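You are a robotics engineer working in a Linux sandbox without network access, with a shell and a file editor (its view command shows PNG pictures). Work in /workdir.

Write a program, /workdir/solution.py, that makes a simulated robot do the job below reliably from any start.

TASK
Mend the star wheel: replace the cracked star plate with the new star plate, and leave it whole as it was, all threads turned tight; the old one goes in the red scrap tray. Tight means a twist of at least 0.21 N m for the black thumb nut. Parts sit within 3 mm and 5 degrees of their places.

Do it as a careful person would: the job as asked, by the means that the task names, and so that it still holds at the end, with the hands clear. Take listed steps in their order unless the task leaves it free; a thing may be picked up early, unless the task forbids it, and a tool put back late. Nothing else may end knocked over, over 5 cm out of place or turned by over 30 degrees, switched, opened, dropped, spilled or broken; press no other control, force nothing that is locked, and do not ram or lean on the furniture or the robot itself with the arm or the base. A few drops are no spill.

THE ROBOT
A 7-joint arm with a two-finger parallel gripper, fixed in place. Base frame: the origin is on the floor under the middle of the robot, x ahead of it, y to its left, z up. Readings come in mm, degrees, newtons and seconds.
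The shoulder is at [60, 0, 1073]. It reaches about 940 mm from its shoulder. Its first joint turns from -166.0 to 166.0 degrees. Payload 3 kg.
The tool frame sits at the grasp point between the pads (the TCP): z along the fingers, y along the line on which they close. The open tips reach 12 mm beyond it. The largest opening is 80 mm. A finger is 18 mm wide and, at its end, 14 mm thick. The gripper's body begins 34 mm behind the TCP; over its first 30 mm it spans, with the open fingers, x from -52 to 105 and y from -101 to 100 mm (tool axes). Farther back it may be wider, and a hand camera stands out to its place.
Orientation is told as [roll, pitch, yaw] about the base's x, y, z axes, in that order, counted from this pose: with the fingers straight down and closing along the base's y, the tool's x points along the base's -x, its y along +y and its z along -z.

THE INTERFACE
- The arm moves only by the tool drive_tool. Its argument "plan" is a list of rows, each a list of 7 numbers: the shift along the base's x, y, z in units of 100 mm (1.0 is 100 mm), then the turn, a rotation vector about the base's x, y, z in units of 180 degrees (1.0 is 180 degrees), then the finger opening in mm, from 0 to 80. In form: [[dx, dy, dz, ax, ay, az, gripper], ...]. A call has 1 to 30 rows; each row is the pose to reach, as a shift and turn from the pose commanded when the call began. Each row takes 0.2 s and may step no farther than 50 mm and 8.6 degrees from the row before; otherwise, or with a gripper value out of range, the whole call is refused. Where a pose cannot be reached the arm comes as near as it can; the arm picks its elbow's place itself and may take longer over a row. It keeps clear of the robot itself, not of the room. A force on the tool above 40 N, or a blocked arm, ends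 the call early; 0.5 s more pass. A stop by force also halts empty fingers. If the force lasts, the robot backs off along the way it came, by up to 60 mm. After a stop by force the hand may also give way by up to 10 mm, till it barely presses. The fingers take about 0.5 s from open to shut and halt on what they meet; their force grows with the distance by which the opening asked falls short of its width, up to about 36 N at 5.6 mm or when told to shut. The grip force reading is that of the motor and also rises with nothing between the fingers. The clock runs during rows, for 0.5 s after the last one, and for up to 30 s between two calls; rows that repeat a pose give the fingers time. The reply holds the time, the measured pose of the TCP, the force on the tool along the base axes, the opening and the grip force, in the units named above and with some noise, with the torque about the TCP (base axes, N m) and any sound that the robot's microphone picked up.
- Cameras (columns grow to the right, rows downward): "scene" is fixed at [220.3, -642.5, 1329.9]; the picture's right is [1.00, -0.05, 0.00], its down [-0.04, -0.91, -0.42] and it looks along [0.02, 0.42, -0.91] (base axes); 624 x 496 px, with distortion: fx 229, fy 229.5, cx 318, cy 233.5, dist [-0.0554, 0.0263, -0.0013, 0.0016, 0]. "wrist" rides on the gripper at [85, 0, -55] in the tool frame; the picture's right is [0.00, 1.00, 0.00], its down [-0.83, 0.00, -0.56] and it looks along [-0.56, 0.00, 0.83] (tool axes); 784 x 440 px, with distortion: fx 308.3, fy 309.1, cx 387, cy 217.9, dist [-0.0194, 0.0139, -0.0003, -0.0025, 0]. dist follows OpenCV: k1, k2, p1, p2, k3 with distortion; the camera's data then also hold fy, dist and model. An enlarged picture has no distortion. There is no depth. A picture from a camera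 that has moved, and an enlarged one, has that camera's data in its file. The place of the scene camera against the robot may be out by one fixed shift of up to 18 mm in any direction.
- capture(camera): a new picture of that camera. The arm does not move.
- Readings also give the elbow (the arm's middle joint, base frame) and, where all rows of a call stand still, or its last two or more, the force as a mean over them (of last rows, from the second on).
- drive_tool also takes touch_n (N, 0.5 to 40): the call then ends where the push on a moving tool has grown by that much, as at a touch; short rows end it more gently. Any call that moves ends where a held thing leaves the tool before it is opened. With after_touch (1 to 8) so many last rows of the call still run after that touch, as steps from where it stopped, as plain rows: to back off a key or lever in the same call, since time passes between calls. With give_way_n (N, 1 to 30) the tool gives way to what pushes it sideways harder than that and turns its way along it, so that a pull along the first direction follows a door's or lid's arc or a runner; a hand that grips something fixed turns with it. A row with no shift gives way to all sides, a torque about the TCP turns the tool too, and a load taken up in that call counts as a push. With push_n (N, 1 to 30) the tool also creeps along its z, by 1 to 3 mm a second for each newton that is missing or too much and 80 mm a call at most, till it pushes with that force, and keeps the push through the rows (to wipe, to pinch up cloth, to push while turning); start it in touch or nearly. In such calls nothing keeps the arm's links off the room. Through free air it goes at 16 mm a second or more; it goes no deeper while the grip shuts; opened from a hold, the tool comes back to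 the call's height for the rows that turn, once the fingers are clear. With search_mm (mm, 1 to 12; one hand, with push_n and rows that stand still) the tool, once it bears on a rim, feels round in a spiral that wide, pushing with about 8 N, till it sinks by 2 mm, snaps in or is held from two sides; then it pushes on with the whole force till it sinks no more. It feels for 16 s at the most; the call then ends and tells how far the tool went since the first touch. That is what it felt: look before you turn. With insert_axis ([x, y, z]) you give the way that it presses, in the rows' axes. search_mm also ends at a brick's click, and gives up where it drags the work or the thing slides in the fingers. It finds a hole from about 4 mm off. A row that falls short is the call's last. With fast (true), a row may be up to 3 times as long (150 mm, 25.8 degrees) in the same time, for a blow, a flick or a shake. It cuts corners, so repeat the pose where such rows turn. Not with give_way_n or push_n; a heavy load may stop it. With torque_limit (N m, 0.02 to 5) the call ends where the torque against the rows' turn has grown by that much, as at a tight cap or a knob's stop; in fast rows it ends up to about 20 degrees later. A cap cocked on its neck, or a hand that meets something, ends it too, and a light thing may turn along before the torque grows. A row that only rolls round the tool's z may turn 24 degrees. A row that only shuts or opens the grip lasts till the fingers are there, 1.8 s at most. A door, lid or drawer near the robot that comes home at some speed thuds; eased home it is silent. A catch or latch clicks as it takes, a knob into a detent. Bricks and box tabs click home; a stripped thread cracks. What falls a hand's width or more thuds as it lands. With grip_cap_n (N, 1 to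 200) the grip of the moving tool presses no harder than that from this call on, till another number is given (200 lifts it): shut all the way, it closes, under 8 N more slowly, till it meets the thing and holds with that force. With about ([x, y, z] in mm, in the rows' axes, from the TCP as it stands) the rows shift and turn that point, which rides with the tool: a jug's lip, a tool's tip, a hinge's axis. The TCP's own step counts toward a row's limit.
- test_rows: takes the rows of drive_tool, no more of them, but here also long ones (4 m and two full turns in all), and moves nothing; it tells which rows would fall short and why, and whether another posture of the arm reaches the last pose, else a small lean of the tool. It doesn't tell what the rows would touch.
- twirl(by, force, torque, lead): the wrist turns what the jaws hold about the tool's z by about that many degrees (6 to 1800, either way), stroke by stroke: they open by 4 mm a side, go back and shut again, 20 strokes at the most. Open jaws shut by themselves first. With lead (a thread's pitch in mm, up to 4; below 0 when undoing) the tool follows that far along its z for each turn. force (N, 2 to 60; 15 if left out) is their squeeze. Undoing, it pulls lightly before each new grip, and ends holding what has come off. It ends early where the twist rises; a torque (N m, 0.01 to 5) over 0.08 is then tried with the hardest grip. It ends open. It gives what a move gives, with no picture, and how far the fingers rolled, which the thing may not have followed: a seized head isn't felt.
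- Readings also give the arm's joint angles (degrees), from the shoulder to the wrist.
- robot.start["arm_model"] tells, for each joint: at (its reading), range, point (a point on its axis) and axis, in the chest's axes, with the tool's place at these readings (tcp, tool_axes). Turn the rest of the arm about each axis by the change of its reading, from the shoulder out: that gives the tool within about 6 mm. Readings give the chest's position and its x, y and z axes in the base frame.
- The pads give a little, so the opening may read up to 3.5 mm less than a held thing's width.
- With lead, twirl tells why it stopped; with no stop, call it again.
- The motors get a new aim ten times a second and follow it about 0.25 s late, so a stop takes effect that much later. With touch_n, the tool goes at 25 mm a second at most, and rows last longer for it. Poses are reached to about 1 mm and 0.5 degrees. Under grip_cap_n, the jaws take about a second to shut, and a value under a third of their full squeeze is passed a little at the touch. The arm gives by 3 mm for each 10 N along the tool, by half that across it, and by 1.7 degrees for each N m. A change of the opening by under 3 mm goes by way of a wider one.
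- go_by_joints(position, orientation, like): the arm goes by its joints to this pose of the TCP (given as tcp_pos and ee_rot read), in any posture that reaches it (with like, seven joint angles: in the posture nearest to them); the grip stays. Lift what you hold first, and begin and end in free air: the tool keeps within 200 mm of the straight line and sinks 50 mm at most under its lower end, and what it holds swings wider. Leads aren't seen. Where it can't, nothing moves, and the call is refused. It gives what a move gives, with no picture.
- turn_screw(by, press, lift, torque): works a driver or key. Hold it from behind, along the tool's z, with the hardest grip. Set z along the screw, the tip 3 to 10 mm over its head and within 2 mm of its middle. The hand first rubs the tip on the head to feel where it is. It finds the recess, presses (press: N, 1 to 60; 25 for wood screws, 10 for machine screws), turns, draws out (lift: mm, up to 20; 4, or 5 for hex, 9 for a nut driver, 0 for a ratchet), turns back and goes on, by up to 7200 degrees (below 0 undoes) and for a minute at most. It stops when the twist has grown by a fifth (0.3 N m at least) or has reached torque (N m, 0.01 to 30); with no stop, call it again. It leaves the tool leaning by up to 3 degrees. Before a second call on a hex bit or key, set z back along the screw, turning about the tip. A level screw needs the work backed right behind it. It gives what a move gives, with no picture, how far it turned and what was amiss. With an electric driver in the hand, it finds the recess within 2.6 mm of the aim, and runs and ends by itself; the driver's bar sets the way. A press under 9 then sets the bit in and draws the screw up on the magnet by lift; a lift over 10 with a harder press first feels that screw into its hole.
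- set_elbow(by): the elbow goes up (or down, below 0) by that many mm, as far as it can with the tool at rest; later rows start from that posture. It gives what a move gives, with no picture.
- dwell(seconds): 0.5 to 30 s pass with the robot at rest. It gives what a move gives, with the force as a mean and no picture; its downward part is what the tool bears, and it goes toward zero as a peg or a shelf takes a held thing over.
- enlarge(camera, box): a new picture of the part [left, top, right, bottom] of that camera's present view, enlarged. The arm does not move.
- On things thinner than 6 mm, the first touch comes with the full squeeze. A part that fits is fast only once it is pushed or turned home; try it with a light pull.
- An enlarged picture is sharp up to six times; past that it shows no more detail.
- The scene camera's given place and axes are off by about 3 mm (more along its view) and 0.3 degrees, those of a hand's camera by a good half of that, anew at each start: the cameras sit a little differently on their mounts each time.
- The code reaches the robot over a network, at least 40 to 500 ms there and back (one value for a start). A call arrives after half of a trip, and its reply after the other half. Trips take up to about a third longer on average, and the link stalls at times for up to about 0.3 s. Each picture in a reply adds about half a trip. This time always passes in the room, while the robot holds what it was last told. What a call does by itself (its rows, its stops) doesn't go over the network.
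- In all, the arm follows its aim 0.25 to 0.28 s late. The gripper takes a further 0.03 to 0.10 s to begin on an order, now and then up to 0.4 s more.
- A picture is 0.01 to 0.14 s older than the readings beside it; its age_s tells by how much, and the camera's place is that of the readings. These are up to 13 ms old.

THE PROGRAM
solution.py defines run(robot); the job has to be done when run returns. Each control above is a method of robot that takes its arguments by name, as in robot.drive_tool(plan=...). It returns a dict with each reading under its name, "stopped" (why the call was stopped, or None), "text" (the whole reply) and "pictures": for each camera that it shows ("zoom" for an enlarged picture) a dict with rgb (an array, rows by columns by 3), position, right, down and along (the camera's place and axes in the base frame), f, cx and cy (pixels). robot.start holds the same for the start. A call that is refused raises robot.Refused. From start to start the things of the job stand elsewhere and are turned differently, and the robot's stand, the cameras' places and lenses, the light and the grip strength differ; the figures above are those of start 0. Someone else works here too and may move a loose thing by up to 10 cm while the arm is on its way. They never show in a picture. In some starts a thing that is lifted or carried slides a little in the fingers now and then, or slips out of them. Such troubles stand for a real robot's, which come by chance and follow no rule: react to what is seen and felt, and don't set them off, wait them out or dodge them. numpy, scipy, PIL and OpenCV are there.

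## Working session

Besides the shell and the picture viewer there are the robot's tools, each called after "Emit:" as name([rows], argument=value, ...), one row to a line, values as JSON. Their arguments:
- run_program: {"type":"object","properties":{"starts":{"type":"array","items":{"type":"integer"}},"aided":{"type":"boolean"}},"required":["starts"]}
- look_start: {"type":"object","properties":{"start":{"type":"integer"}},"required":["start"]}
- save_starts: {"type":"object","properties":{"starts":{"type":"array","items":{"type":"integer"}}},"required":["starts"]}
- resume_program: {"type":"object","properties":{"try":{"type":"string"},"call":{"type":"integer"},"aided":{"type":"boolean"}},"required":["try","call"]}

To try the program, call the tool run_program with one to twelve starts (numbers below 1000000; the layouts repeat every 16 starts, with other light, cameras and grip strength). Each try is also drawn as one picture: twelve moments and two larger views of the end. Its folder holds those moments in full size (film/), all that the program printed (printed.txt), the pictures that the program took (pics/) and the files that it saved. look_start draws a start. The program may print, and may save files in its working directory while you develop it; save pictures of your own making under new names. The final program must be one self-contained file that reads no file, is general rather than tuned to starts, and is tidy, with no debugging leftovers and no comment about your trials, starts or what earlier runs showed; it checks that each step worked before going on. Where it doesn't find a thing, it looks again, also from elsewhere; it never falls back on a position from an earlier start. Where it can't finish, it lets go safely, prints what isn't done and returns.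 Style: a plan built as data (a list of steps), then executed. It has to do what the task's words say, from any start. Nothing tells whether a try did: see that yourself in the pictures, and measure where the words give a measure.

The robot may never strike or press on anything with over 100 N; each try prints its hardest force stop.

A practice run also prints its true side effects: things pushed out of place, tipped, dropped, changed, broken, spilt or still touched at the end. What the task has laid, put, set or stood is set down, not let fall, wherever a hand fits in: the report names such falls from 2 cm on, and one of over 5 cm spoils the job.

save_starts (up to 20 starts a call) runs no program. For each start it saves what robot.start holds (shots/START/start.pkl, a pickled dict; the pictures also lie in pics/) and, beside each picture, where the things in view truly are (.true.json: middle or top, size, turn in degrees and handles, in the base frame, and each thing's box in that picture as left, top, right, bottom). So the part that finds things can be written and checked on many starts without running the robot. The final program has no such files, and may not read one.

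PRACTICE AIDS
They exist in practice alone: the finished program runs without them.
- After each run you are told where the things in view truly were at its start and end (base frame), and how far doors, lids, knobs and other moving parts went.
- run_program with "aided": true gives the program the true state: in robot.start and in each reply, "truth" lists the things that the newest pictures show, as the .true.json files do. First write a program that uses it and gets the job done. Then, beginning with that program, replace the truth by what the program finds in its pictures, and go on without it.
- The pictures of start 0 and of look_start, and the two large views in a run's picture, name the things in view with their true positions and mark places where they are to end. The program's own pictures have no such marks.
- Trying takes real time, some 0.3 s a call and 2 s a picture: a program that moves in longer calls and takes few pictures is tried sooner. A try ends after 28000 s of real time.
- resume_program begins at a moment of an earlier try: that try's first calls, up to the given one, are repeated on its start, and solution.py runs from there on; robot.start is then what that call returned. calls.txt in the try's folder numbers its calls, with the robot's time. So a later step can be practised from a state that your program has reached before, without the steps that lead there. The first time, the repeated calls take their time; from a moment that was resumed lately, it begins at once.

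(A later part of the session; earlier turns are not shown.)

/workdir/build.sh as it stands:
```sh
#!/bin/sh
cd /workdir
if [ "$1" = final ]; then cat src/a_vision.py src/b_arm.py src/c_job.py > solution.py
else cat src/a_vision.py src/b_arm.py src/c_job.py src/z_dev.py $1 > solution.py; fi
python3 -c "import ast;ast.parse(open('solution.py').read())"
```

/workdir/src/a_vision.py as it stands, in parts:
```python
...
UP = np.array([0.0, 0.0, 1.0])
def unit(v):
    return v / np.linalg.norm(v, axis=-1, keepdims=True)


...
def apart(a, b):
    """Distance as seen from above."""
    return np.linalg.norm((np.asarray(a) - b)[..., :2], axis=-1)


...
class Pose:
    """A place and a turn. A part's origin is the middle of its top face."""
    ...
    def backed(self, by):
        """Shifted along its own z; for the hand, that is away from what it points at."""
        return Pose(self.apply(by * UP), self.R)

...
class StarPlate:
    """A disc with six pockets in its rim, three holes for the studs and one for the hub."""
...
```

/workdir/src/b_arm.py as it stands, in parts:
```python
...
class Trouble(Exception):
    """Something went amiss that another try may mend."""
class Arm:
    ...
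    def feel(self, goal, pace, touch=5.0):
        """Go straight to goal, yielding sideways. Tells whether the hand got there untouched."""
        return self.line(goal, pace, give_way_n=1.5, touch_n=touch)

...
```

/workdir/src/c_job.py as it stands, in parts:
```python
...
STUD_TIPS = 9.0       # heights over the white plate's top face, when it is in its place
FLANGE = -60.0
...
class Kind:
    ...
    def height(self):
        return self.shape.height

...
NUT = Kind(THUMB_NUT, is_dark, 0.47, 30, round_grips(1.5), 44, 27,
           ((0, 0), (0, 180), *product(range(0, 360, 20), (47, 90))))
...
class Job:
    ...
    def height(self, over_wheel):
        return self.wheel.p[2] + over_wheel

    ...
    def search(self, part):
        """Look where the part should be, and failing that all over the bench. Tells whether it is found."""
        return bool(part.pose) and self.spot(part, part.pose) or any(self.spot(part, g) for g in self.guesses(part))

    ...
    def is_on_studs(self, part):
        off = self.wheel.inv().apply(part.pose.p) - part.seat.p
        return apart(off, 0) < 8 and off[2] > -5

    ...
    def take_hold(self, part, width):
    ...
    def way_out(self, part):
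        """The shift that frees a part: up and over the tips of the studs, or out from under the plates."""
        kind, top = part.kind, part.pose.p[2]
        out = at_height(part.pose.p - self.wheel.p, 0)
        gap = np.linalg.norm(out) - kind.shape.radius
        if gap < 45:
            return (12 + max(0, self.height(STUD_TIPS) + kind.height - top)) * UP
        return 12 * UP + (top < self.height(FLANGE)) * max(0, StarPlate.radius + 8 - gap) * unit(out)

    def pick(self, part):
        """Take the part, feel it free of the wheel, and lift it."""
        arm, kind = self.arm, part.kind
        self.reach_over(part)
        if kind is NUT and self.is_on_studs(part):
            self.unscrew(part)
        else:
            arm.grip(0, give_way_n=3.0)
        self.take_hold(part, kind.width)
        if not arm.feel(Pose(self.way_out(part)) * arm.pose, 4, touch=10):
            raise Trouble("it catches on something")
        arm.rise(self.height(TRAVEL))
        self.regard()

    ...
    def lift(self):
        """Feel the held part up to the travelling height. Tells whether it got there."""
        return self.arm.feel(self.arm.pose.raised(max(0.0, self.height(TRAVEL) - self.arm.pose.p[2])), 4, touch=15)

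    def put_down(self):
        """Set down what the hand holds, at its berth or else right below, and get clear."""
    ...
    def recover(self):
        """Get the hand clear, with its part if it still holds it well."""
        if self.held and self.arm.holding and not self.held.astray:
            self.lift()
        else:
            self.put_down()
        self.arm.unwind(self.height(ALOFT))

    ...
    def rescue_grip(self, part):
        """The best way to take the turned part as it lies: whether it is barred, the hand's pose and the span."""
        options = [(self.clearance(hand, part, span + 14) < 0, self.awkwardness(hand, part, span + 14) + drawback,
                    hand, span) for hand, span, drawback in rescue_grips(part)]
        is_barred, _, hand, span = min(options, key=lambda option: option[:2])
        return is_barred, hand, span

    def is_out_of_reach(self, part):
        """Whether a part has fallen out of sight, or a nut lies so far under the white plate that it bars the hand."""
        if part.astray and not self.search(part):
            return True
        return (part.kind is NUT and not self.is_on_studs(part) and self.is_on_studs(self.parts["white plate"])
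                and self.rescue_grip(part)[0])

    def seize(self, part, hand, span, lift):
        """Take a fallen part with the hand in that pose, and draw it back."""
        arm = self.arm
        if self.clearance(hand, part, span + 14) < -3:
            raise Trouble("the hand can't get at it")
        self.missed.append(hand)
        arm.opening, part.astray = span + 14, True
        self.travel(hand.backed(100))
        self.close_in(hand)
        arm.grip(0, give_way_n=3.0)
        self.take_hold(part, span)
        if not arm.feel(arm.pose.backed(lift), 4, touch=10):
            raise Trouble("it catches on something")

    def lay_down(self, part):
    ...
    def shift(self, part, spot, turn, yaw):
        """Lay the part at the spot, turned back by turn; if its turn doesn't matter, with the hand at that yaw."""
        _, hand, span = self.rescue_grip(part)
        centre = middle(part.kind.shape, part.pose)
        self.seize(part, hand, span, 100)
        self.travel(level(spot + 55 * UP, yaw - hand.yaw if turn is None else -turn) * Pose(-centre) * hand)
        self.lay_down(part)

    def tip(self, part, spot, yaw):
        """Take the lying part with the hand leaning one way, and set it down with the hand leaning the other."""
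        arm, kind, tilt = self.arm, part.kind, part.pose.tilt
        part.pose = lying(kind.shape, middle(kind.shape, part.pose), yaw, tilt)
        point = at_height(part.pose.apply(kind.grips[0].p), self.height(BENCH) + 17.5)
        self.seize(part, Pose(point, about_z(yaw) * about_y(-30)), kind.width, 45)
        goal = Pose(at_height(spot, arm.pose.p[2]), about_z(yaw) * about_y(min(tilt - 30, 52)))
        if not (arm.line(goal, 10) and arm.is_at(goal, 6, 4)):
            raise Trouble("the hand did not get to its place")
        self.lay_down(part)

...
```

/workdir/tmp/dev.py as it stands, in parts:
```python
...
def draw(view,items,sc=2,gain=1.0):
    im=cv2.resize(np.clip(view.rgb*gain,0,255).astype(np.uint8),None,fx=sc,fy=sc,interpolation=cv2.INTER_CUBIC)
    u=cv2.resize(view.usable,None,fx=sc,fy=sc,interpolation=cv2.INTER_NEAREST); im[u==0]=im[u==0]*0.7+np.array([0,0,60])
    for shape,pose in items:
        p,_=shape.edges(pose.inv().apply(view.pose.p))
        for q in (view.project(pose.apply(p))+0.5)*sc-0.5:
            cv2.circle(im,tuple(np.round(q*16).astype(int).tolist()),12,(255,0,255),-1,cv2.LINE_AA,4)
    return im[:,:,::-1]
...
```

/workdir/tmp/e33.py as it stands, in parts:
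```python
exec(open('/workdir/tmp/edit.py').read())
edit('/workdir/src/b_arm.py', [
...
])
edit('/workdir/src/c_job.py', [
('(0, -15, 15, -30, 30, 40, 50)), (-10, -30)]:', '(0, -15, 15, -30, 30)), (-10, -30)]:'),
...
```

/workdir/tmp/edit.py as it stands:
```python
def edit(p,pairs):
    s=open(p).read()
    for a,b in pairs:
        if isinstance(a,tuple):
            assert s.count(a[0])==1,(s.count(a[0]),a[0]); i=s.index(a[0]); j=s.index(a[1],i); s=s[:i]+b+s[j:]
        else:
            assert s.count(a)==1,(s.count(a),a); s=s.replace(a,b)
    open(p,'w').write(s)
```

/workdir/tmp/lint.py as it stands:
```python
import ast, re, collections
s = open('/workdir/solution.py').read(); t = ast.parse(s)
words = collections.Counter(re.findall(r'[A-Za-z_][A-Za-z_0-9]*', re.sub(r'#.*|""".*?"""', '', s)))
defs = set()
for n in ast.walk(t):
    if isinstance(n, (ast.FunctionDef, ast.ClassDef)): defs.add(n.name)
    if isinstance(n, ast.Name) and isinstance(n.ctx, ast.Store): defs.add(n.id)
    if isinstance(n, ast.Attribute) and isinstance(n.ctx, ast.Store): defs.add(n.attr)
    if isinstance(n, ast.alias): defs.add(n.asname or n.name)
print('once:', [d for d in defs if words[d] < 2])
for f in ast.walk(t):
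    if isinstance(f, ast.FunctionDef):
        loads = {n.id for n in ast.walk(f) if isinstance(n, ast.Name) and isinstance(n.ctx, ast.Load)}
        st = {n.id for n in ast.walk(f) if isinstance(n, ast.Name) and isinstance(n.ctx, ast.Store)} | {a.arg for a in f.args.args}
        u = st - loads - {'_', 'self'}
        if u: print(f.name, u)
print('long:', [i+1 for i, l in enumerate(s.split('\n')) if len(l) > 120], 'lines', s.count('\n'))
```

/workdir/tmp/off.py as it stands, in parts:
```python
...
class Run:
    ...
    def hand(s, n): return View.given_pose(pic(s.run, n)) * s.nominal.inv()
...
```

```bash
cd /workdir; grep -n -B8 -A8 "it catches on something" runs/035_start3211/log.txt | cut -c1-260; echo; grep -n -B6 -A6 "the hand met something" runs/035_start3215/log.txt runs/035_start3209/log.txt -h | cut -c1-260
```

```text
254-  [711 1924s] confirm white plate OK 0.95 [-150.9  145.   -86.1] r[ 0.1 -0.  -1.7] off [-2.3  0.4 -0.1] | true white[-151, 145, -86]
255-  [711 1924s] done; cpu 0.4 new[1, -1, -50] spacer[-19, -32, -10] white[-151, 145, -86] nut[-151, -6, -80] nut[-86, -18, -80] nut[-188, -65, -80] cracked[-4, -271, -82]
256-== lay_aside nut 2
257-  [714 1928s] confirm nut 2 OK 0.92 [-85.4 -18.3 -79.2] r[  0.    0.  -44.9] off [ 0.4 -0.3  0. ] | true nut[-151, -6, -80] nut[-86, -18, -80] nut[-188, -65, -80]
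258-  [720 1939s] spot [-208. -427.  -96.]
259-  [720 1939s] seize [-89.2 -19.4 -78.7] r[  2.  -14.9  15.1] tilt 15 span 27 clear 2.7
260-  [726 1954s] hold nut 2 w 26.4 [ 3.9  0.1 -1.6] r[ -7.5  13.7 -59.5] [37.2, 45.0, 8.8, 108.7, -9.9, 12.4, -7.8]
261-  [727 1958s] drive_tool at [-101.1  -22.1  -36.6] r[  1.7 -14.4  14.8] F [-0.8, -1.0, 0.9] T [0.02, -0.03, 0.01] w 26.4  stopped in row 14: TOUCH 
262:PRINT lay aside nut 2: it catches on something
263-  [729 1965s] unwind [32.0, 25.3, 14.6, 115.6, -6.0, 26.0, -10.2] not needed
264-  [735 1982s] drive_tool at [-127.9  -85.9  -76.1] r[-0.1  0.1  0. ] F [-0.3, 0.3, 0.1] T [-0.01, 0.01, -0.01] w 26.4  stopped in row 12: TOUCH 
265-  [738 1988s] unwind [31.0, 25.2, 10.6, 110.2, -6.4, 45.1, 0.3] not needed
266-  [747 1998s] examine nut 2 close [-126.  -86.  -85.] top share 0.95 [([-129.2, -86.1, -87.0], 0, -45)] | true [([-151.3, -5.9, -87.5], 0), ([-128.5, -86.4, -87.5], 0), ([-187.9, -65.4, -87.5], 0)]
267-  [750 2002s] confirm nut 2 OK 0.99 [-129.3  -86.   -79. ] r[  0.    0.  -44.9] off [-0.1  0.   0. ] | true nut[-151, -6, -80] nut[-128, -86, -80] nut[-188, -65, -80]
268-  [754 2007s] confirm nut 2 OK 0.83 [-129.9  -86.1  -79. ] r[ 0.  0. -0.] off [-0.3 -0.5  0. ] | true nut[-151, -6, -80] nut[-128, -86, -80] nut[-188, -65, -80]
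269-  [757 2014s] hold nut 2 w 26.5 [ 0.2 -0.   1.2] r[0. 0. 0.] 
270-  [760 2018s] regard [-0.2 -0.   0.9] r[0. 0. 0.] share 0.73/0.73 was [ 0.2 -0.   1.2] r[0. 0. 0.] w 26.5

47-  [155 392s] examine nut 1 close [  99. -356.  -76.] top share 0.47 [] | true [([-69.9, -143.3, -86.7], 0), ([-18.6, 31.9, 9.3], 0), ([-18.8, -31.7, 9.3], 0)]
48-  [164 402s] examine nut 1 close [ -70. -143.  -88.] top share 0.87 [([-70.0, -142.9, -87.5], 0, -45)] | true [([-69.9, -143.3, -86.7], 0), ([-18.6, 31.9, 9.3], 0), ([-18.8, -31.7, 9.3], 0)]
49-  [167 406s] confirm nut 1 OK 0.89 [ -69.6 -142.8  -79.5] r[  0.    0.  -45.1] off [0.1 0.3 0. ] | true nut[-70, -143, -79] nut[-19, 32, 17] nut[-19, -32, 17]
50-  [173 416s] spot [-158. -580.  -96.]
51-  [173 416s] seize [ -73.5 -143.8  -79. ] r[  2.  -14.9  14.8] tilt 15 span 27 clear 1.7
52-  [176 426s] drive_tool at [ -78.8 -145.3  -57.2] r[  1.5 -15.2  14.6] F [-0.2, 0.3, -0.6] T [0.02, 0.0, 0.01] w 41.1  stopped in row 11: TOUCH 
53:PRINT lay aside nut 1: the hand met something
54-  [179 431s] unwind [12.8, 2.4, 20.7, 149.5, 20.9, 15.4, -46.1] not needed
55-  [190 443s] examine nut 1 close [ -70. -143.  -88.] top share 0.84 [([-70.0, -143.3, -87.6], 0, -45)] | true [([-69.9, -143.3, -86.7], 0), ([-18.6, 31.9, 9.3], 0), ([-18.8, -31.7, 9.3], 0)]
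56-  [193 447s] confirm nut 1 OK 0.83 [ -70.2 -143.2  -79.6] r[  0.    0.  -45.1] off [-0.3 -0.1  0. ] | true nut[-70, -143, -79] nut[-19, 32, 17] nut[-19, -32, 17]
57-  [199 457s] spot [-158. -580.  -96.]
58-  [199 457s] seize [ -69.2 -139.3  -80.1] r[ 0.   0.  74.9] tilt 0 span 27 clear 1.8
59-  [206 473s] hold nut 1 w 27.1 [-4.1 -0.1  0.5] r[  -0.1    0.3 -120.1] [17.5, 29.8, 12.6, 135.3, -21.8, 16.5, -70.7]
--
227-  [649 1373s] confirm white plate OK 0.96 [-153.6  146.3  -85.7] r[0.1 0.  1.7] off [ 0.2 -1.3  0.3] | true white[-154, 146, -85]
228-  [649 1373s] done; cpu 0.4 new[0, -1, -49] spacer[-19, -31, -9] white[-154, 146, -85] nut[-88, 4, -79] nut[-124, -85, -79] nut[-189, -65, -79] cracked[-5, -271, -81]
229-== lay_aside nut 1
230-  [652 1376s] confirm nut 1 OK 0.97 [-88.4   4.  -78.9] r[  0.   0. -45.] off [0.3 0.  0. ] | true nut[-88, 4, -79] nut[-124, -85, -79] nut[-189, -65, -79]
231-  [656 1381s] confirm nut 1 OK 0.75 [-89.3   4.4 -78.9] r[ 0.  0. -0.] off [-0.9 -0.4  0. ] | true nut[-88, 4, -79] nut[-124, -85, -79] nut[-189, -65, -79]
232-  [657 1382s] drive_tool at [-85.9   1.9 -41.7] r[-0.5  0.  -0.2] F [-0.2, -0.1, 2.7] T [-0.08, -0.06, 0.01] w 43.8  stopped in row 3: TOUCH 
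233:PRINT lay aside nut 1: the hand met something
234-  [660 1387s] unwind [11.0, 24.4, 10.4, 111.3, -6.0, 44.8, -20.1] not needed
235-  [663 1389s] confirm nut 1 OK 0.97 [-88.7   4.3 -78.9] r[ 0.  0. -0.] off [-0.4  0.   0. ] | true nut[-88, 4, -79] nut[-124, -85, -79] nut[-189, -65, -79]
236-  [670 1400s] spot [-107.  535.  -96.]
237-  [670 1400s] seize [-98.3   6.9 -77.4] r[ -3.9 -29.8 -14.6] tilt 30 span 27 clear 3.4
238-  [675 1413s] hold nut 1 w 26.6 [ 8.3  0.  -6. ] r[ 3.7 30.  14.8] [-0.5, 45.4, 27.0, 123.7, 35.2, -19.1, -52.2]
239-  [682 1434s] drive_tool at [-99.9 523.  -77.8] r[ 30.5 -19.  113.8] F [1.3, -0.4, -0.6] T [0.0, 0.0, -0.01] w 26.6  stopped in row 8: TOUCH 
```

```bash
cd /workdir; python3 - <<'E'
exec(open('/workdir/tmp/edit.py').read())
edit('src/c_job.py',[
('''        """Whether a part has fallen out of sight, or a nut lies so far under the white plate that it bars the hand."""
        if part.astray and not self.search(part):
            return True
        return (part.kind is NUT and not self.is_on_studs(part) and self.is_on_studs(self.parts["white plate"])
                and self.rescue_grip(part)[0])
''','''        """Whether a part has fallen out of sight, or a nut lies so far under the white plate that it bars the hand."""
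        if part.astray and not self.search(part):
            return True
        is_covered = (part.kind is NUT and not self.is_on_studs(part) and apart(part.pose.p, self.wheel.p) < 130
                      and self.is_on_studs(self.parts["white plate"]))
        return is_covered and (len(self.missed) > 1 or self.rescue_grip(part)[0])
'''),
('''        self.take_hold(part, span)
        if not arm.feel(arm.pose.backed(lift), 4, touch=10):
            raise Trouble("it catches on something")
''','''        self.take_hold(part, span)
        self.draw(Pose(self.way_out(part)) * arm.pose)
        self.draw(arm.pose.backed(lift))
'''),
('''        if not arm.feel(Pose(self.way_out(part)) * arm.pose, 4, touch=10):
            raise Trouble("it catches on something")
        arm.rise''','''        self.draw(Pose(self.way_out(part)) * arm.pose)
        arm.rise'''),
('''    def pick(self, part):
''','''    def draw(self, hand):
        """Draw the held part gently along, till the hand is in that pose."""
        if not self.arm.feel(hand, 4, touch=10):
            raise Trouble("it catches on something")

    def pick(self, part):
'''),
('''        """Get the hand clear, with its part if it still holds it well."""
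        if self.held and self.arm.holding and not self.held.astray:
            self.lift()
        else:
            self.put_down()
''','''        """Get the hand clear, with its part if it still holds it well and can lift it."""
        if not (self.held and self.arm.holding and not self.held.astray and self.lift()):
            self.put_down()
'''),
('self.seize(part, hand, span, 100)','self.seize(part, hand, span, 90)'),
('kind.width, 45)','kind.width, 32)'),
])
E
grep -n "class StarPlate" -A25 src/a_vision.py | head -50; grep -n "def middle" -A5 src/a_vision.py; grep -n "def lying" -A10 src/a_vision.py
```

```text
124:class StarPlate:
125-    """A disc with six pockets in its rim, three holes for the studs and one for the hub."""
126-    radius, height, period = 86.0, 10.0, 120
127-
128-    def __init__(self, pocket):
129-        self.cuts = [(centre, pocket) for centre in 78.2 * heading(np.arange(30, 360, 60))]
130-        self.cuts += [(stud, 4.75) for stud in STUDS] + [(np.zeros(3), 15.75)]
131-        rims = [(circle(0, self.radius, 2.0), 1)] + [(circle(*cut, 2.0), -1) for cut in self.cuts]
132-        points = np.vstack([points for (points, _), _ in rims])
133-        normals = np.vstack([sign * outward for (_, outward), sign in rims])
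134-        real = self.solid(points - 0.5 * normals)
135-        self.points, self.normals = points[real], normals[real]
136-        self.face = self.points - 5 * self.normals
137-        self.skin = np.vstack([self.points, self.face, self.points - self.height * UP])
138-
139-    def solid(self, p):
140-        return (apart(p, 0) < self.radius) & np.all([apart(p, centre) > radius for centre, radius in self.cuts], 0)
141-
142-    def edges(self, eye):
143-        """Points and directions of the edges that an eye, given in the part's frame, sees from above."""
144-        along = np.cross(UP, self.normals)
145-        foot = self.points - self.height * UP
146-        sight = eye - foot
147-        shown = (unit(sight) * self.normals).sum(1) > 0.15
148-        shares = np.array([0.05, 0.15, 0.3, 0.65, 1.0])[:, None, None]
149-        shown &= ~self.solid(foot + shares * sight * self.height / np.maximum(sight[:, 2:], 1e-3)).any(0)
192:def middle(shape, pose):
193-    return pose.apply(-shape.height / 2 * UP)
194-
195-
196-def lying(shape, centre, yaw, tilt):
197-    """A turned part's pose with its middle at centre, toppled by tilt with its foot toward the yaw's heading."""
196:def lying(shape, centre, yaw, tilt):
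197-    """A turned part's pose with its middle at centre, toppled by tilt with its foot toward the yaw's heading."""
198-    return Pose(centre, about_z(yaw) * about_y(-tilt)) * Pose(shape.height / 2 * UP)
199-
200-
201-WHITE_PLATE = StarPlate(19.5)
202-GREEN_PLATE = StarPlate(24.5)
203-THUMB_NUT = Turned([(13.6, 0, 10), (7.7, 10, 16)], bore=4.5, bevel=0.0)
204-TUBE = Turned([(9.0, 0, 40)], bore=4.7, bevel=0.3)
205-TRAY_HALF, TRAY_HEIGHT, TRAY_FLOOR = 110.0, 28.0, 4.0
206-TRAY_RIM = square(TRAY_HALF)
```

```bash
cd /workdir; python3 - <<'E'
exec(open('/workdir/tmp/edit.py').read())
edit('src/c_job.py',[
('''        """The shift that frees a part: up and over the tips of the studs, or out from under the plates."""
''','''        """The shift that frees a part: out from under the plates, or up and over the tips of the studs."""
'''),
('''        if gap < 45:
            return (12 + max(0, self.height(STUD_TIPS) + kind.height - top)) * UP
        return 12 * UP + (top < self.height(FLANGE)) * max(0, StarPlate.radius + 8 - gap) * unit(out)
''','''        if top < self.height(FLANGE):
            return 12 * UP + max(0, StarPlate.radius + 8 - gap) * unit(out)
        return (12 + (gap < 45) * max(0, self.height(STUD_TIPS) + kind.height - top)) * UP
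'''),
])
E
./build.sh tmp/tuck3.py
```

```text
(no output)
```

Emit:
run_program(starts=[3208,3200,3211,3215], aided=true)

```text
start 3208: the program ran to its end; ended at 2795 s after 1090 calls; force stops 0; side effects: none; picture: runs/036_start3208/film.png
truly, at the start (base frame, mm): new star plate middle [240.0, 622.0, 763.0], turned -33.0 degrees; white star plate middle [421.0, 421.0, 831.0], turned -45.0 degrees; black thumb nut middle [447.0, 447.0, 844.0], turned -45.0 degrees; black thumb nut middle [385.0, 430.0, 844.0], turned -45.0 degrees; black thumb nut middle [430.0, 385.0, 844.0], turned -45.0 degrees; cracked star plate middle [421.0, 421.0, 781.0], turned -45.0 degrees; red scrap tray top [608.0, 226.0, 744.0], turned -45.0 degrees
truly, at the end (base frame, mm): new star plate middle [421.0, 421.0, 781.0], turned -45.0 degrees; spacer middle [447.0, 448.0, 806.0], turned -45.0 degrees; white star plate middle [421.0, 421.0, 831.0], turned -44.0 degrees; black thumb nut middle [447.0, 447.0, 844.0], turned -7.0 degrees; black thumb nut middle [385.0, 430.0, 844.0], turned -127.0 degrees; black thumb nut middle [430.0, 385.0, 844.0], turned 154.0 degrees; cracked star plate middle [606.0, 229.0, 749.0], turned -45.0 degrees; red scrap tray top [608.0, 226.0, 744.0], turned -45.0 degrees; scrap tray middle [608.0, 226.0, 754.0], turned -45.0 degrees
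lay aside nut 1: the hand met something
lay aside nut 1: the fingers did not get round it
nut 1 is out of reach for now
mount nut 2: the hand can't get at it
nut 2 is out of reach; the wheel is opened again
nut 1 is tight: 0.39 N m
nut 2 is tight: 0.36 N m
nut 3 is tight: 0.44 N m
The wheel is mended.

start 3200: the program ran to its end; ended at 2810 s after 979 calls; force stops 0; side effects: none; picture: runs/036_start3200/film.png
truly, at the start (base frame, mm): new star plate middle [693.0, -382.0, 763.0], turned -123.0 degrees; spacer middle [501.0, -526.0, 806.0], turned -135.0 degrees; white star plate middle [491.0, -562.0, 831.0], turned -135.0 degrees; black thumb nut middle [518.0, -588.0, 844.0], turned -135.0 degrees; black thumb nut middle [501.0, -526.0, 844.0], turned -135.0 degrees; black thumb nut middle [456.0, -572.0, 844.0], turned -135.0 degrees; cracked star plate middle [491.0, -562.0, 781.0], turned -135.0 degrees; red scrap tray top [297.0, -750.0, 744.0], turned -135.0 degrees
truly, at the end (base frame, mm): new star plate middle [491.0, -562.0, 781.0], turned -135.0 degrees; spacer middle [517.0, -588.0, 806.0], turned -134.0 degrees; white star plate middle [491.0, -562.0, 831.0], turned -134.0 degrees; black thumb nut middle [518.0, -588.0, 844.0], turned 53.0 degrees; black thumb nut middle [501.0, -526.0, 844.0], turned 175.0 degrees; black thumb nut middle [456.0, -572.0, 844.0], turned 134.0 degrees; cracked star plate middle [297.0, -751.0, 749.0], turned -135.0 degrees; red scrap tray top [297.0, -750.0, 744.0], turned -135.0 degrees; scrap tray middle [297.0, -750.0, 754.0], turned -135.0 degrees; leaflet middle [776.0, -707.0, 873.0], turned -146.0 degrees
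mount nut 2: the hand can't get at it
nut 2 is out of reach; the wheel is opened again
nut 1 is tight: 0.34 N m
nut 2 is tight: 0.40 N m
nut 3 is tight: 0.37 N m
The wheel is mended.

start 3211: the program ran to its end; ended at 2234 s after 850 calls; force stops 0; side effects: none; picture: runs/036_start3211/film.png
truly, at the start (base frame, mm): new star plate middle [382.0, 764.0, 763.0], turned -33.0 degrees; spacer middle [526.0, 572.0, 806.0], turned -45.0 degrees; white star plate middle [562.0, 562.0, 831.0], turned -45.0 degrees; black thumb nut middle [588.0, 588.0, 844.0], turned -45.0 degrees; black thumb nut middle [526.0, 572.0, 844.0], turned -45.0 degrees; black thumb nut middle [572.0, 526.0, 844.0], turned -45.0 degrees; cracked star plate middle [562.0, 562.0, 781.0], turned -45.0 degrees; red scrap tray top [750.0, 368.0, 744.0], turned -45.0 degrees
truly, at the end (base frame, mm): new star plate middle [562.0, 563.0, 781.0], turned -45.0 degrees; spacer middle [588.0, 588.0, 806.0], turned -45.0 degrees; white star plate middle [562.0, 562.0, 831.0], turned -45.0 degrees; black thumb nut middle [588.0, 588.0, 844.0], turned -135.0 degrees; black thumb nut middle [526.0, 572.0, 844.0], turned 157.0 degrees; black thumb nut middle [572.0, 526.0, 844.0], turned 150.0 degrees; cracked star plate middle [752.0, 367.0, 749.0], turned -45.0 degrees; red scrap tray top [750.0, 368.0, 744.0], turned -45.0 degrees; scrap tray middle [750.0, 368.0, 754.0], turned -45.0 degrees
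mount nut 1: the hand can't get at it
nut 1 is out of reach; the wheel is opened again
nut 1 is tight: 0.33 N m
nut 2 is tight: 0.33 N m
nut 3 is tight: 0.40 N m
The wheel is mended.

start 3215: the program ran to its end; ended at 2245 s after 876 calls; force stops 0; side effects: none; picture: runs/036_start3215/film.png
truly, at the start (base frame, mm): new star plate middle [240.0, 622.0, 763.0], turned -33.0 degrees; white star plate middle [421.0, 421.0, 831.0], turned -45.0 degrees; black thumb nut middle [447.0, 447.0, 844.0], turned -45.0 degrees; black thumb nut middle [385.0, 430.0, 844.0], turned -45.0 degrees; black thumb nut middle [430.0, 385.0, 844.0], turned -45.0 degrees; cracked star plate middle [421.0, 421.0, 781.0], turned -45.0 degrees; red scrap tray top [608.0, 226.0, 744.0], turned -45.0 degrees; scrap tray middle [608.0, 226.0, 754.0], turned -45.0 degrees
truly, at the end (base frame, mm): new star plate middle [420.0, 421.0, 781.0], turned -45.0 degrees; spacer middle [446.0, 447.0, 806.0], turned -46.0 degrees; white star plate middle [420.0, 421.0, 831.0], turned -45.0 degrees; black thumb nut middle [447.0, 447.0, 844.0], turned -153.0 degrees; black thumb nut middle [385.0, 430.0, 844.0], turned 156.0 degrees; black thumb nut middle [430.0, 385.0, 844.0], turned 134.0 degrees; cracked star plate middle [610.0, 226.0, 749.0], turned -45.0 degrees; red scrap tray top [608.0, 226.0, 744.0], turned -45.0 degrees; scrap tray middle [608.0, 226.0, 754.0], turned -45.0 degrees
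lay aside nut 1: it slipped out of the fingers
lay aside nut 1: the hand can't get at it
nut 1 is out of reach for now
nut 1 is tight: 0.33 N m
nut 2 is tight: 0.43 N m
nut 3 is tight: 0.42 N m
The wheel is mended.
```

```bash
cd /workdir; ./build.sh final; python3 tmp/lint.py; cp solution.py tmp/solution_v37.py; wc solution.py; awk 'length>120' solution.py | wc -l; grep -n -E "open\(|truth|_log|pickle" solution.py
```

```text
once: ['__mul__']
is_green {'ground'}
long: [] lines 1364
 1364  7808 64461 solution.py
0
1279:    def reopen(self, name):
1293:            self.reopen(name)
```

Emit:
run_program(starts=[1632,1633,1634,1636,1637,1639,1640,1641,1643,1645,1646,1647])

```text
start 1632: the program ran to its end; ended at 1993 s after 620 calls; force stops 0; side effects: none; picture: runs/037_start1632/film.png
truly, at the start (base frame, mm): new star plate middle [693.0, -382.0, 763.0], turned -123.0 degrees; spacer middle [456.0, -572.0, 806.0], turned -135.0 degrees; white star plate middle [491.0, -562.0, 831.0], turned -135.0 degrees; black thumb nut middle [518.0, -588.0, 844.0], turned -135.0 degrees; black thumb nut middle [501.0, -526.0, 844.0], turned -135.0 degrees; black thumb nut middle [456.0, -572.0, 844.0], turned -135.0 degrees; cracked star plate middle [491.0, -562.0, 781.0], turned -135.0 degrees; red scrap tray top [297.0, -750.0, 744.0], turned -135.0 degrees
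truly, at the end (base frame, mm): new star plate middle [492.0, -562.0, 781.0], turned -135.0 degrees; spacer middle [517.0, -588.0, 806.0], turned -136.0 degrees; white star plate middle [492.0, -561.0, 831.0], turned -135.0 degrees; black thumb nut middle [518.0, -588.0, 844.0], turned 60.0 degrees; black thumb nut middle [501.0, -526.0, 844.0], turned 58.0 degrees; black thumb nut middle [456.0, -572.0, 844.0], turned 60.0 degrees; cracked star plate middle [300.0, -751.0, 749.0], turned -135.0 degrees; red scrap tray top [297.0, -750.0, 744.0], turned -135.0 degrees; scrap tray middle [297.0, -750.0, 754.0], turned -135.0 degrees; leaflet middle [776.0, -707.0, 873.0], turned -146.0 degrees
nut 1 is tight: 0.36 N m
nut 2 is tight: 0.38 N m
nut 3 is tight: 0.44 N m
The wheel is mended.

start 1633: the program ran to its end; ended at 1962 s after 689 calls; force stops 0; side effects: none; picture: runs/037_start1633/film.png
truly, at the start (base frame, mm): new star plate middle [382.0, 764.0, 763.0], turned -33.0 degrees; spacer middle [588.0, 588.0, 806.0], turned -45.0 degrees; spacer middle [526.0, 572.0, 806.0], turned -45.0 degrees; spacer middle [572.0, 526.0, 806.0], turned -45.0 degrees; white star plate middle [562.0, 562.0, 831.0], turned -45.0 degrees; black thumb nut middle [588.0, 588.0, 844.0], turned -45.0 degrees; black thumb nut middle [526.0, 572.0, 844.0], turned -45.0 degrees; black thumb nut middle [572.0, 526.0, 844.0], turned -45.0 degrees; cracked star plate middle [562.0, 562.0, 781.0], turned -45.0 degrees; red scrap tray top [750.0, 368.0, 744.0], turned -45.0 degrees
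truly, at the end (base frame, mm): new star plate middle [563.0, 562.0, 781.0], turned -45.0 degrees; spacer middle [588.0, 588.0, 806.0], turned -45.0 degrees; white star plate middle [561.0, 562.0, 831.0], turned -45.0 degrees; black thumb nut middle [588.0, 588.0, 844.0], turned 150.0 degrees; black thumb nut middle [526.0, 572.0, 844.0], turned 95.0 degrees; black thumb nut middle [572.0, 526.0, 844.0], turned 152.0 degrees; cracked star plate middle [752.0, 370.0, 749.0], turned -45.0 degrees; red scrap tray top [750.0, 368.0, 744.0], turned -45.0 degrees; scrap tray middle [750.0, 368.0, 754.0], turned -45.0 degrees
mount nut 2: it is no longer there
mount nut 2: it is no longer there
nut 1 is tight: 0.40 N m
nut 2 is tight: 0.34 N m
nut 3 is tight: 0.38 N m
The wheel is mended.

start 1634: the program ran to its end; ended at 3497 s after 1937 calls; force stops 0; side effects: star spacer on the floor; picture: runs/037_start1634/film.png
truly, at the start (base frame, mm): new star plate middle [382.0, 764.0, 763.0], turned -33.0 degrees; spacer middle [526.0, 572.0, 806.0], turned -45.0 degrees; white star plate middle [562.0, 562.0, 831.0], turned -45.0 degrees; black thumb nut middle [588.0, 588.0, 844.0], turned -45.0 degrees; black thumb nut middle [526.0, 572.0, 844.0], turned -45.0 degrees; black thumb nut middle [572.0, 527.0, 844.0], turned -45.0 degrees; cracked star plate middle [562.0, 562.0, 781.0], turned -45.0 degrees; red scrap tray top [749.0, 368.0, 744.0], turned -45.0 degrees
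truly, at the end (base frame, mm): new star plate middle [382.0, 764.0, 763.0], turned -33.0 degrees; spacer middle [398.0, 425.0, 760.0], turned -45.0 degrees; spacer middle [593.0, 294.0, 760.0], turned -45.0 degrees; white star plate middle [354.0, 558.0, 745.0], turned -45.0 degrees; black thumb nut middle [462.0, 451.0, 748.0], turned -46.0 degrees; black thumb nut middle [534.0, 414.0, 748.0], turned -26.0 degrees; black thumb nut middle [474.0, 382.0, 748.0], turned -46.0 degrees; cracked star plate middle [562.0, 562.0, 781.0], turned -45.0 degrees; red scrap tray top [749.0, 368.0, 744.0], turned -45.0 degrees
lay aside spacer 2: it slipped out of the fingers
lay aside spacer 2: it slipped out of the fingers
spacer 2 is out of reach for now
retrieve lost: it is nowhere to be seen
retrieve lost: the hand did not get to its place
retrieve lost: it is nowhere to be seen
retrieve lost: it is nowhere to be seen
retrieve lost: it is nowhere to be seen
retrieve lost: it is nowhere to be seen
Not done: retrieve lost; scrap cracked plate; mount new plate; mount spacer 1; mount spacer 2; mount spacer 3; mount white plate; mount nut 1; mount nut 2; mount nut 3; tighten nut 1; tighten nut 2; tighten nut 3; stand clear

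start 1636: the program ran to its end; ended at 1888 s after 612 calls; force stops 0; side effects: none; picture: runs/037_start1636/film.png
truly, at the start (base frame, mm): new star plate middle [382.0, 764.0, 763.0], turned -33.0 degrees; spacer middle [588.0, 588.0, 806.0], turned -45.0 degrees; spacer middle [526.0, 572.0, 806.0], turned -45.0 degrees; spacer middle [572.0, 527.0, 806.0], turned -45.0 degrees; white star plate middle [562.0, 562.0, 831.0], turned -45.0 degrees; black thumb nut middle [588.0, 588.0, 844.0], turned -45.0 degrees; black thumb nut middle [526.0, 572.0, 844.0], turned -45.0 degrees; black thumb nut middle [572.0, 527.0, 844.0], turned -45.0 degrees; cracked star plate middle [562.0, 562.0, 781.0], turned -45.0 degrees; red scrap tray top [749.0, 368.0, 744.0], turned -45.0 degrees
truly, at the end (base frame, mm): new star plate middle [561.0, 563.0, 781.0], turned -45.0 degrees; spacer middle [587.0, 588.0, 806.0], turned -45.0 degrees; white star plate middle [562.0, 562.0, 831.0], turned -45.0 degrees; black thumb nut middle [588.0, 588.0, 844.0], turned 152.0 degrees; black thumb nut middle [526.0, 572.0, 844.0], turned 149.0 degrees; black thumb nut middle [572.0, 527.0, 844.0], turned 152.0 degrees; cracked star plate middle [751.0, 367.0, 749.0], turned -45.0 degrees; red scrap tray top [749.0, 368.0, 744.0], turned -45.0 degrees; scrap tray middle [749.0, 368.0, 754.0], turned -45.0 degrees
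nut 1 is tight: 0.41 N m
nut 2 is tight: 0.39 N m
nut 3 is tight: 0.34 N m
The wheel is mended.

start 1637: the program ran to its end; ended at 1816 s after 639 calls; force stops 0; side effects: none; picture: runs/037_start1637/film.png
truly, at the start (base frame, mm): new star plate middle [382.0, 764.0, 763.0], turned -33.0 degrees; spacer middle [588.0, 588.0, 806.0], turned -45.0 degrees; spacer middle [526.0, 572.0, 806.0], turned -45.0 degrees; white star plate middle [562.0, 562.0, 831.0], turned -45.0 degrees; black thumb nut middle [588.0, 588.0, 844.0], turned -45.0 degrees; black thumb nut middle [526.0, 572.0, 844.0], turned -45.0 degrees; black thumb nut middle [572.0, 526.0, 844.0], turned -45.0 degrees; cracked star plate middle [562.0, 562.0, 781.0], turned -45.0 degrees; red scrap tray top [750.0, 368.0, 744.0], turned -45.0 degrees
truly, at the end (base frame, mm): new star plate middle [562.0, 562.0, 781.0], turned -45.0 degrees; spacer middle [589.0, 588.0, 806.0], turned -45.0 degrees; white star plate middle [562.0, 563.0, 831.0], turned -45.0 degrees; black thumb nut middle [588.0, 588.0, 844.0], turned 147.0 degrees; black thumb nut middle [526.0, 572.0, 844.0], turned 159.0 degrees; black thumb nut middle [572.0, 526.0, 844.0], turned 135.0 degrees; cracked star plate middle [751.0, 370.0, 749.0], turned -45.0 degrees; red scrap tray top [750.0, 368.0, 744.0], turned -45.0 degrees; scrap tray middle [750.0, 368.0, 754.0], turned -45.0 degrees
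nut 1 is tight: 0.41 N m
nut 2 is tight: 0.39 N m
nut 3 is tight: 0.39 N m
The wheel is mended.

start 1639: the program ran to its end; ended at 1772 s after 665 calls; force stops 0; side effects: none; picture: runs/037_start1639/film.png
truly, at the start (base frame, mm): new star plate middle [693.0, -382.0, 763.0], turned -123.0 degrees; spacer middle [518.0, -588.0, 806.0], turned -135.0 degrees; spacer middle [501.0, -526.0, 806.0], turned -135.0 degrees; spacer middle [456.0, -572.0, 806.0], turned -135.0 degrees; white star plate middle [491.0, -562.0, 831.0], turned -135.0 degrees; black thumb nut middle [518.0, -588.0, 844.0], turned -135.0 degrees; black thumb nut middle [501.0, -526.0, 844.0], turned -135.0 degrees; black thumb nut middle [456.0, -572.0, 844.0], turned -135.0 degrees; cracked star plate middle [491.0, -562.0, 781.0], turned -135.0 degrees; red scrap tray top [297.0, -750.0, 744.0], turned -135.0 degrees
truly, at the end (base frame, mm): new star plate middle [491.0, -562.0, 781.0], turned -135.0 degrees; spacer middle [517.0, -588.0, 806.0], turned -135.0 degrees; white star plate middle [491.0, -562.0, 831.0], turned -135.0 degrees; black thumb nut middle [518.0, -588.0, 844.0], turned 62.0 degrees; black thumb nut middle [501.0, -526.0, 844.0], turned -132.0 degrees; black thumb nut middle [456.0, -572.0, 844.0], turned 29.0 degrees; cracked star plate middle [296.0, -751.0, 749.0], turned -135.0 degrees; red scrap tray top [297.0, -750.0, 744.0], turned -135.0 degrees; scrap tray middle [297.0, -750.0, 754.0], turned -135.0 degrees
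lay aside nut 3: it slipped out of the fingers
nut 1 is tight: 0.40 N m
nut 2 is tight: 0.37 N m
nut 3 is tight: 0.39 N m
The wheel is mended.

start 1640: the program ran to its end; ended at 1674 s after 615 calls; force stops 0; side effects: none; picture: runs/037_start1640/film.png
truly, at the start (base frame, mm): new star plate middle [240.0, 622.0, 763.0], turned -33.0 degrees; spacer middle [430.0, 385.0, 806.0], turned -45.0 degrees; white star plate middle [421.0, 421.0, 831.0], turned -45.0 degrees; black thumb nut middle [447.0, 447.0, 844.0], turned -45.0 degrees; black thumb nut middle [385.0, 430.0, 844.0], turned -45.0 degrees; black thumb nut middle [430.0, 385.0, 844.0], turned -45.0 degrees; cracked star plate middle [421.0, 421.0, 781.0], turned -45.0 degrees; red scrap tray top [608.0, 226.0, 744.0], turned -45.0 degrees; scrap tray middle [608.0, 226.0, 754.0], turned -45.0 degrees
truly, at the end (base frame, mm): new star plate middle [421.0, 420.0, 781.0], turned -45.0 degrees; spacer middle [446.0, 446.0, 806.0], turned -45.0 degrees; white star plate middle [421.0, 420.0, 831.0], turned -45.0 degrees; black thumb nut middle [447.0, 447.0, 844.0], turned 158.0 degrees; black thumb nut middle [385.0, 430.0, 844.0], turned 155.0 degrees; black thumb nut middle [430.0, 385.0, 844.0], turned 155.0 degrees; cracked star plate middle [610.0, 225.0, 749.0], turned -45.0 degrees; red scrap tray top [608.0, 226.0, 744.0], turned -45.0 degrees; scrap tray middle [608.0, 226.0, 754.0], turned -45.0 degrees
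nut 1 is tight: 0.34 N m
nut 2 is tight: 0.37 N m
nut 3 is tight: 0.39 N m
The wheel is mended.

start 1641: the program ran to its end; ended at 1953 s after 679 calls; force stops 0; side effects: none; picture: runs/037_start1641/film.png
truly, at the start (base frame, mm): new star plate middle [523.0, 481.0, 763.0], turned -33.0 degrees; spacer middle [730.0, 306.0, 806.0], turned -45.0 degrees; spacer middle [668.0, 289.0, 806.0], turned -45.0 degrees; white star plate middle [704.0, 279.0, 831.0], turned -45.0 degrees; black thumb nut middle [730.0, 306.0, 844.0], turned -45.0 degrees; black thumb nut middle [668.0, 289.0, 844.0], turned -45.0 degrees; black thumb nut middle [713.0, 244.0, 844.0], turned -45.0 degrees; cracked star plate middle [704.0, 279.0, 781.0], turned -45.0 degrees; red scrap tray top [891.0, 85.0, 744.0], turned -45.0 degrees
truly, at the end (base frame, mm): new star plate middle [703.0, 280.0, 781.0], turned -45.0 degrees; spacer middle [729.0, 305.0, 806.0], turned -45.0 degrees; white star plate middle [704.0, 279.0, 831.0], turned -45.0 degrees; black thumb nut middle [730.0, 306.0, 844.0], turned -176.0 degrees; black thumb nut middle [668.0, 289.0, 844.0], turned 154.0 degrees; black thumb nut middle [713.0, 244.0, 844.0], turned 149.0 degrees; cracked star plate middle [892.0, 84.0, 749.0], turned -75.0 degrees; red scrap tray top [891.0, 85.0, 744.0], turned -45.0 degrees; scrap tray middle [891.0, 85.0, 754.0], turned -45.0 degrees
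mount nut 1: it is no longer there
nut 1 is tight: 0.37 N m
nut 2 is tight: 0.42 N m
nut 3 is tight: 0.40 N m
The wheel is mended.

start 1643: the program ran to its end; ended at 1760 s after 613 calls; force stops 0; side effects: none; picture: runs/037_start1643/film.png
truly, at the start (base frame, mm): new star plate middle [382.0, 764.0, 763.0], turned -33.0 degrees; spacer middle [572.0, 526.0, 806.0], turned -45.0 degrees; white star plate middle [562.0, 562.0, 831.0], turned -45.0 degrees; black thumb nut middle [588.0, 588.0, 844.0], turned -45.0 degrees; black thumb nut middle [526.0, 572.0, 844.0], turned -45.0 degrees; black thumb nut middle [572.0, 526.0, 844.0], turned -45.0 degrees; cracked star plate middle [562.0, 562.0, 781.0], turned -45.0 degrees; red scrap tray top [750.0, 368.0, 744.0], turned -45.0 degrees
truly, at the end (base frame, mm): new star plate middle [562.0, 562.0, 781.0], turned -45.0 degrees; spacer middle [589.0, 588.0, 806.0], turned -46.0 degrees; spacer middle [571.0, 526.0, 806.0], turned -46.0 degrees; white star plate middle [561.0, 562.0, 831.0], turned -45.0 degrees; black thumb nut middle [588.0, 588.0, 844.0], turned 153.0 degrees; black thumb nut middle [526.0, 572.0, 844.0], turned 159.0 degrees; black thumb nut middle [572.0, 526.0, 844.0], turned 157.0 degrees; cracked star plate middle [751.0, 367.0, 749.0], turned -45.0 degrees; red scrap tray top [750.0, 368.0, 744.0], turned -45.0 degrees; scrap tray middle [750.0, 368.0, 754.0], turned -45.0 degrees
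nut 1 is tight: 0.36 N m
nut 2 is tight: 0.35 N m
nut 3 is tight: 0.35 N m
The wheel is mended.

start 1645: the program ran to its end; ended at 1819 s after 616 calls; force stops 0; side effects: none; picture: runs/037_start1645/film.png
truly, at the start (base frame, mm): new star plate middle [240.0, 622.0, 763.0], turned -33.0 degrees; spacer middle [447.0, 447.0, 806.0], turned -45.0 degrees; white star plate middle [421.0, 421.0, 831.0], turned -45.0 degrees; black thumb nut middle [447.0, 447.0, 844.0], turned -45.0 degrees; black thumb nut middle [385.0, 430.0, 844.0], turned -45.0 degrees; black thumb nut middle [430.0, 385.0, 844.0], turned -45.0 degrees; cracked star plate middle [421.0, 421.0, 781.0], turned -45.0 degrees; red scrap tray top [608.0, 226.0, 744.0], turned -45.0 degrees
truly, at the end (base frame, mm): new star plate middle [421.0, 421.0, 781.0], turned -45.0 degrees; spacer middle [447.0, 447.0, 806.0], turned -45.0 degrees; white star plate middle [421.0, 421.0, 831.0], turned -45.0 degrees; black thumb nut middle [447.0, 447.0, 844.0], turned 153.0 degrees; black thumb nut middle [385.0, 430.0, 844.0], turned 157.0 degrees; black thumb nut middle [430.0, 385.0, 844.0], turned 150.0 degrees; cracked star plate middle [609.0, 226.0, 749.0], turned -44.0 degrees; red scrap tray top [608.0, 226.0, 744.0], turned -45.0 degrees; scrap tray middle [608.0, 226.0, 754.0], turned -45.0 degrees
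nut 1 is tight: 0.43 N m
nut 2 is tight: 0.36 N m
nut 3 is tight: 0.38 N m
The wheel is mended.

start 1646: the program ran to its end; ended at 2049 s after 631 calls; force stops 0; side effects: none; picture: runs/037_start1646/film.png
truly, at the start (base frame, mm): new star plate middle [810.0, 320.0, 763.0], turned -78.0 degrees; spacer middle [832.0, 50.0, 806.0], turned -90.0 degrees; spacer middle [777.0, 18.0, 806.0], turned -90.0 degrees; white star plate middle [795.0, 50.0, 831.0], turned -90.0 degrees; black thumb nut middle [832.0, 50.0, 844.0], turned -90.0 degrees; black thumb nut middle [777.0, 82.0, 844.0], turned -90.0 degrees; black thumb nut middle [777.0, 18.0, 844.0], turned -90.0 degrees; cracked star plate middle [795.0, 50.0, 781.0], turned -90.0 degrees; red scrap tray top [790.0, -220.0, 744.0], turned -90.0 degrees
truly, at the end (base frame, mm): new star plate middle [796.0, 50.0, 781.0], turned -90.0 degrees; spacer middle [831.0, 49.0, 806.0], turned -90.0 degrees; spacer middle [776.0, 18.0, 806.0], turned -89.0 degrees; white star plate middle [794.0, 50.0, 831.0], turned -90.0 degrees; black thumb nut middle [832.0, 50.0, 844.0], turned 106.0 degrees; black thumb nut middle [777.0, 82.0, 844.0], turned 1.0 degrees; black thumb nut middle [777.0, 18.0, 844.0], turned 105.0 degrees; cracked star plate middle [792.0, -220.0, 749.0], turned -90.0 degrees; red scrap tray top [790.0, -220.0, 744.0], turned -90.0 degrees; scrap tray middle [790.0, -220.0, 754.0], turned -90.0 degrees; leaflet middle [1074.0, 220.0, 873.0], turned -89.0 degrees
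mount white plate: it is no longer there
nut 1 is tight: 0.40 N m
nut 2 is tight: 0.34 N m
nut 3 is tight: 0.39 N m
The wheel is mended.

start 1647: the program ran to its end; ended at 1772 s after 625 calls; force stops 0; side effects: none; picture: runs/037_start1647/film.png
truly, at the start (base frame, mm): new star plate middle [240.0, 622.0, 763.0], turned -33.0 degrees; spacer middle [430.0, 385.0, 806.0], turned -45.0 degrees; white star plate middle [421.0, 421.0, 831.0], turned -45.0 degrees; black thumb nut middle [447.0, 447.0, 844.0], turned -45.0 degrees; black thumb nut middle [385.0, 430.0, 844.0], turned -45.0 degrees; black thumb nut middle [430.0, 385.0, 844.0], turned -45.0 degrees; cracked star plate middle [421.0, 421.0, 781.0], turned -45.0 degrees; red scrap tray top [608.0, 226.0, 744.0], turned -45.0 degrees; scrap tray middle [608.0, 226.0, 754.0], turned -45.0 degrees
truly, at the end (base frame, mm): new star plate middle [421.0, 420.0, 781.0], turned -45.0 degrees; spacer middle [446.0, 448.0, 806.0], turned -45.0 degrees; white star plate middle [420.0, 420.0, 831.0], turned -45.0 degrees; black thumb nut middle [447.0, 447.0, 844.0], turned 126.0 degrees; black thumb nut middle [385.0, 430.0, 844.0], turned 154.0 degrees; black thumb nut middle [430.0, 385.0, 844.0], turned 146.0 degrees; cracked star plate middle [610.0, 228.0, 749.0], turned -45.0 degrees; red scrap tray top [608.0, 226.0, 744.0], turned -45.0 degrees; scrap tray middle [608.0, 226.0, 754.0], turned -45.0 degrees
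nut 1 is tight: 0.35 N m
nut 2 is tight: 0.43 N m
nut 3 is tight: 0.37 N m
The wheel is mended.
```

View /workdir/runs/037_start1634/film.png

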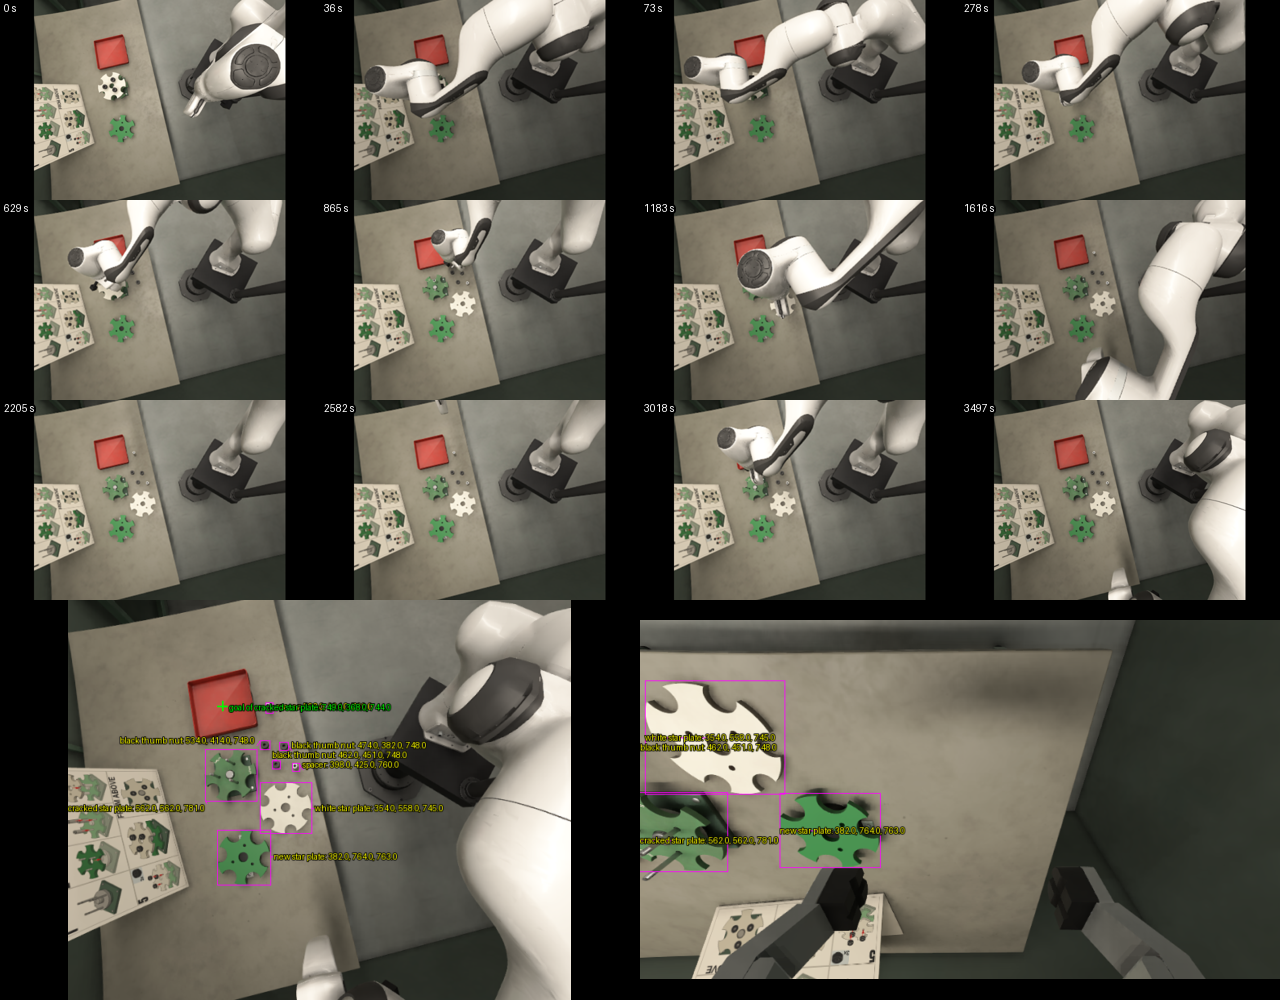

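```bash
cd /workdir; ls runs/037_start1634 runs/037_start1634/pics | head -20; ls runs/037_start1634/pics | wc -l; head -3 runs/037_start1634/calls.txt | cut -c1-300; grep -n -i -E "left the tool|slip|thud" runs/037_start1634/calls.txt | cut -c1-300
```

```text
runs/037_start1634:
calls.txt
film
film.png
pics
printed.txt
solution.py

runs/037_start1634/pics:
000_scene.json
000_scene.png
000_wrist.json
000_wrist.png
002_scene.json
002_scene.png
004_wrist.json
004_wrist.png
008_wrist.json
008_wrist.png
013_wrist.json
1216
1 0.9 s drive_tool
2 1.3 s capture
3 3.0 s dwell
```

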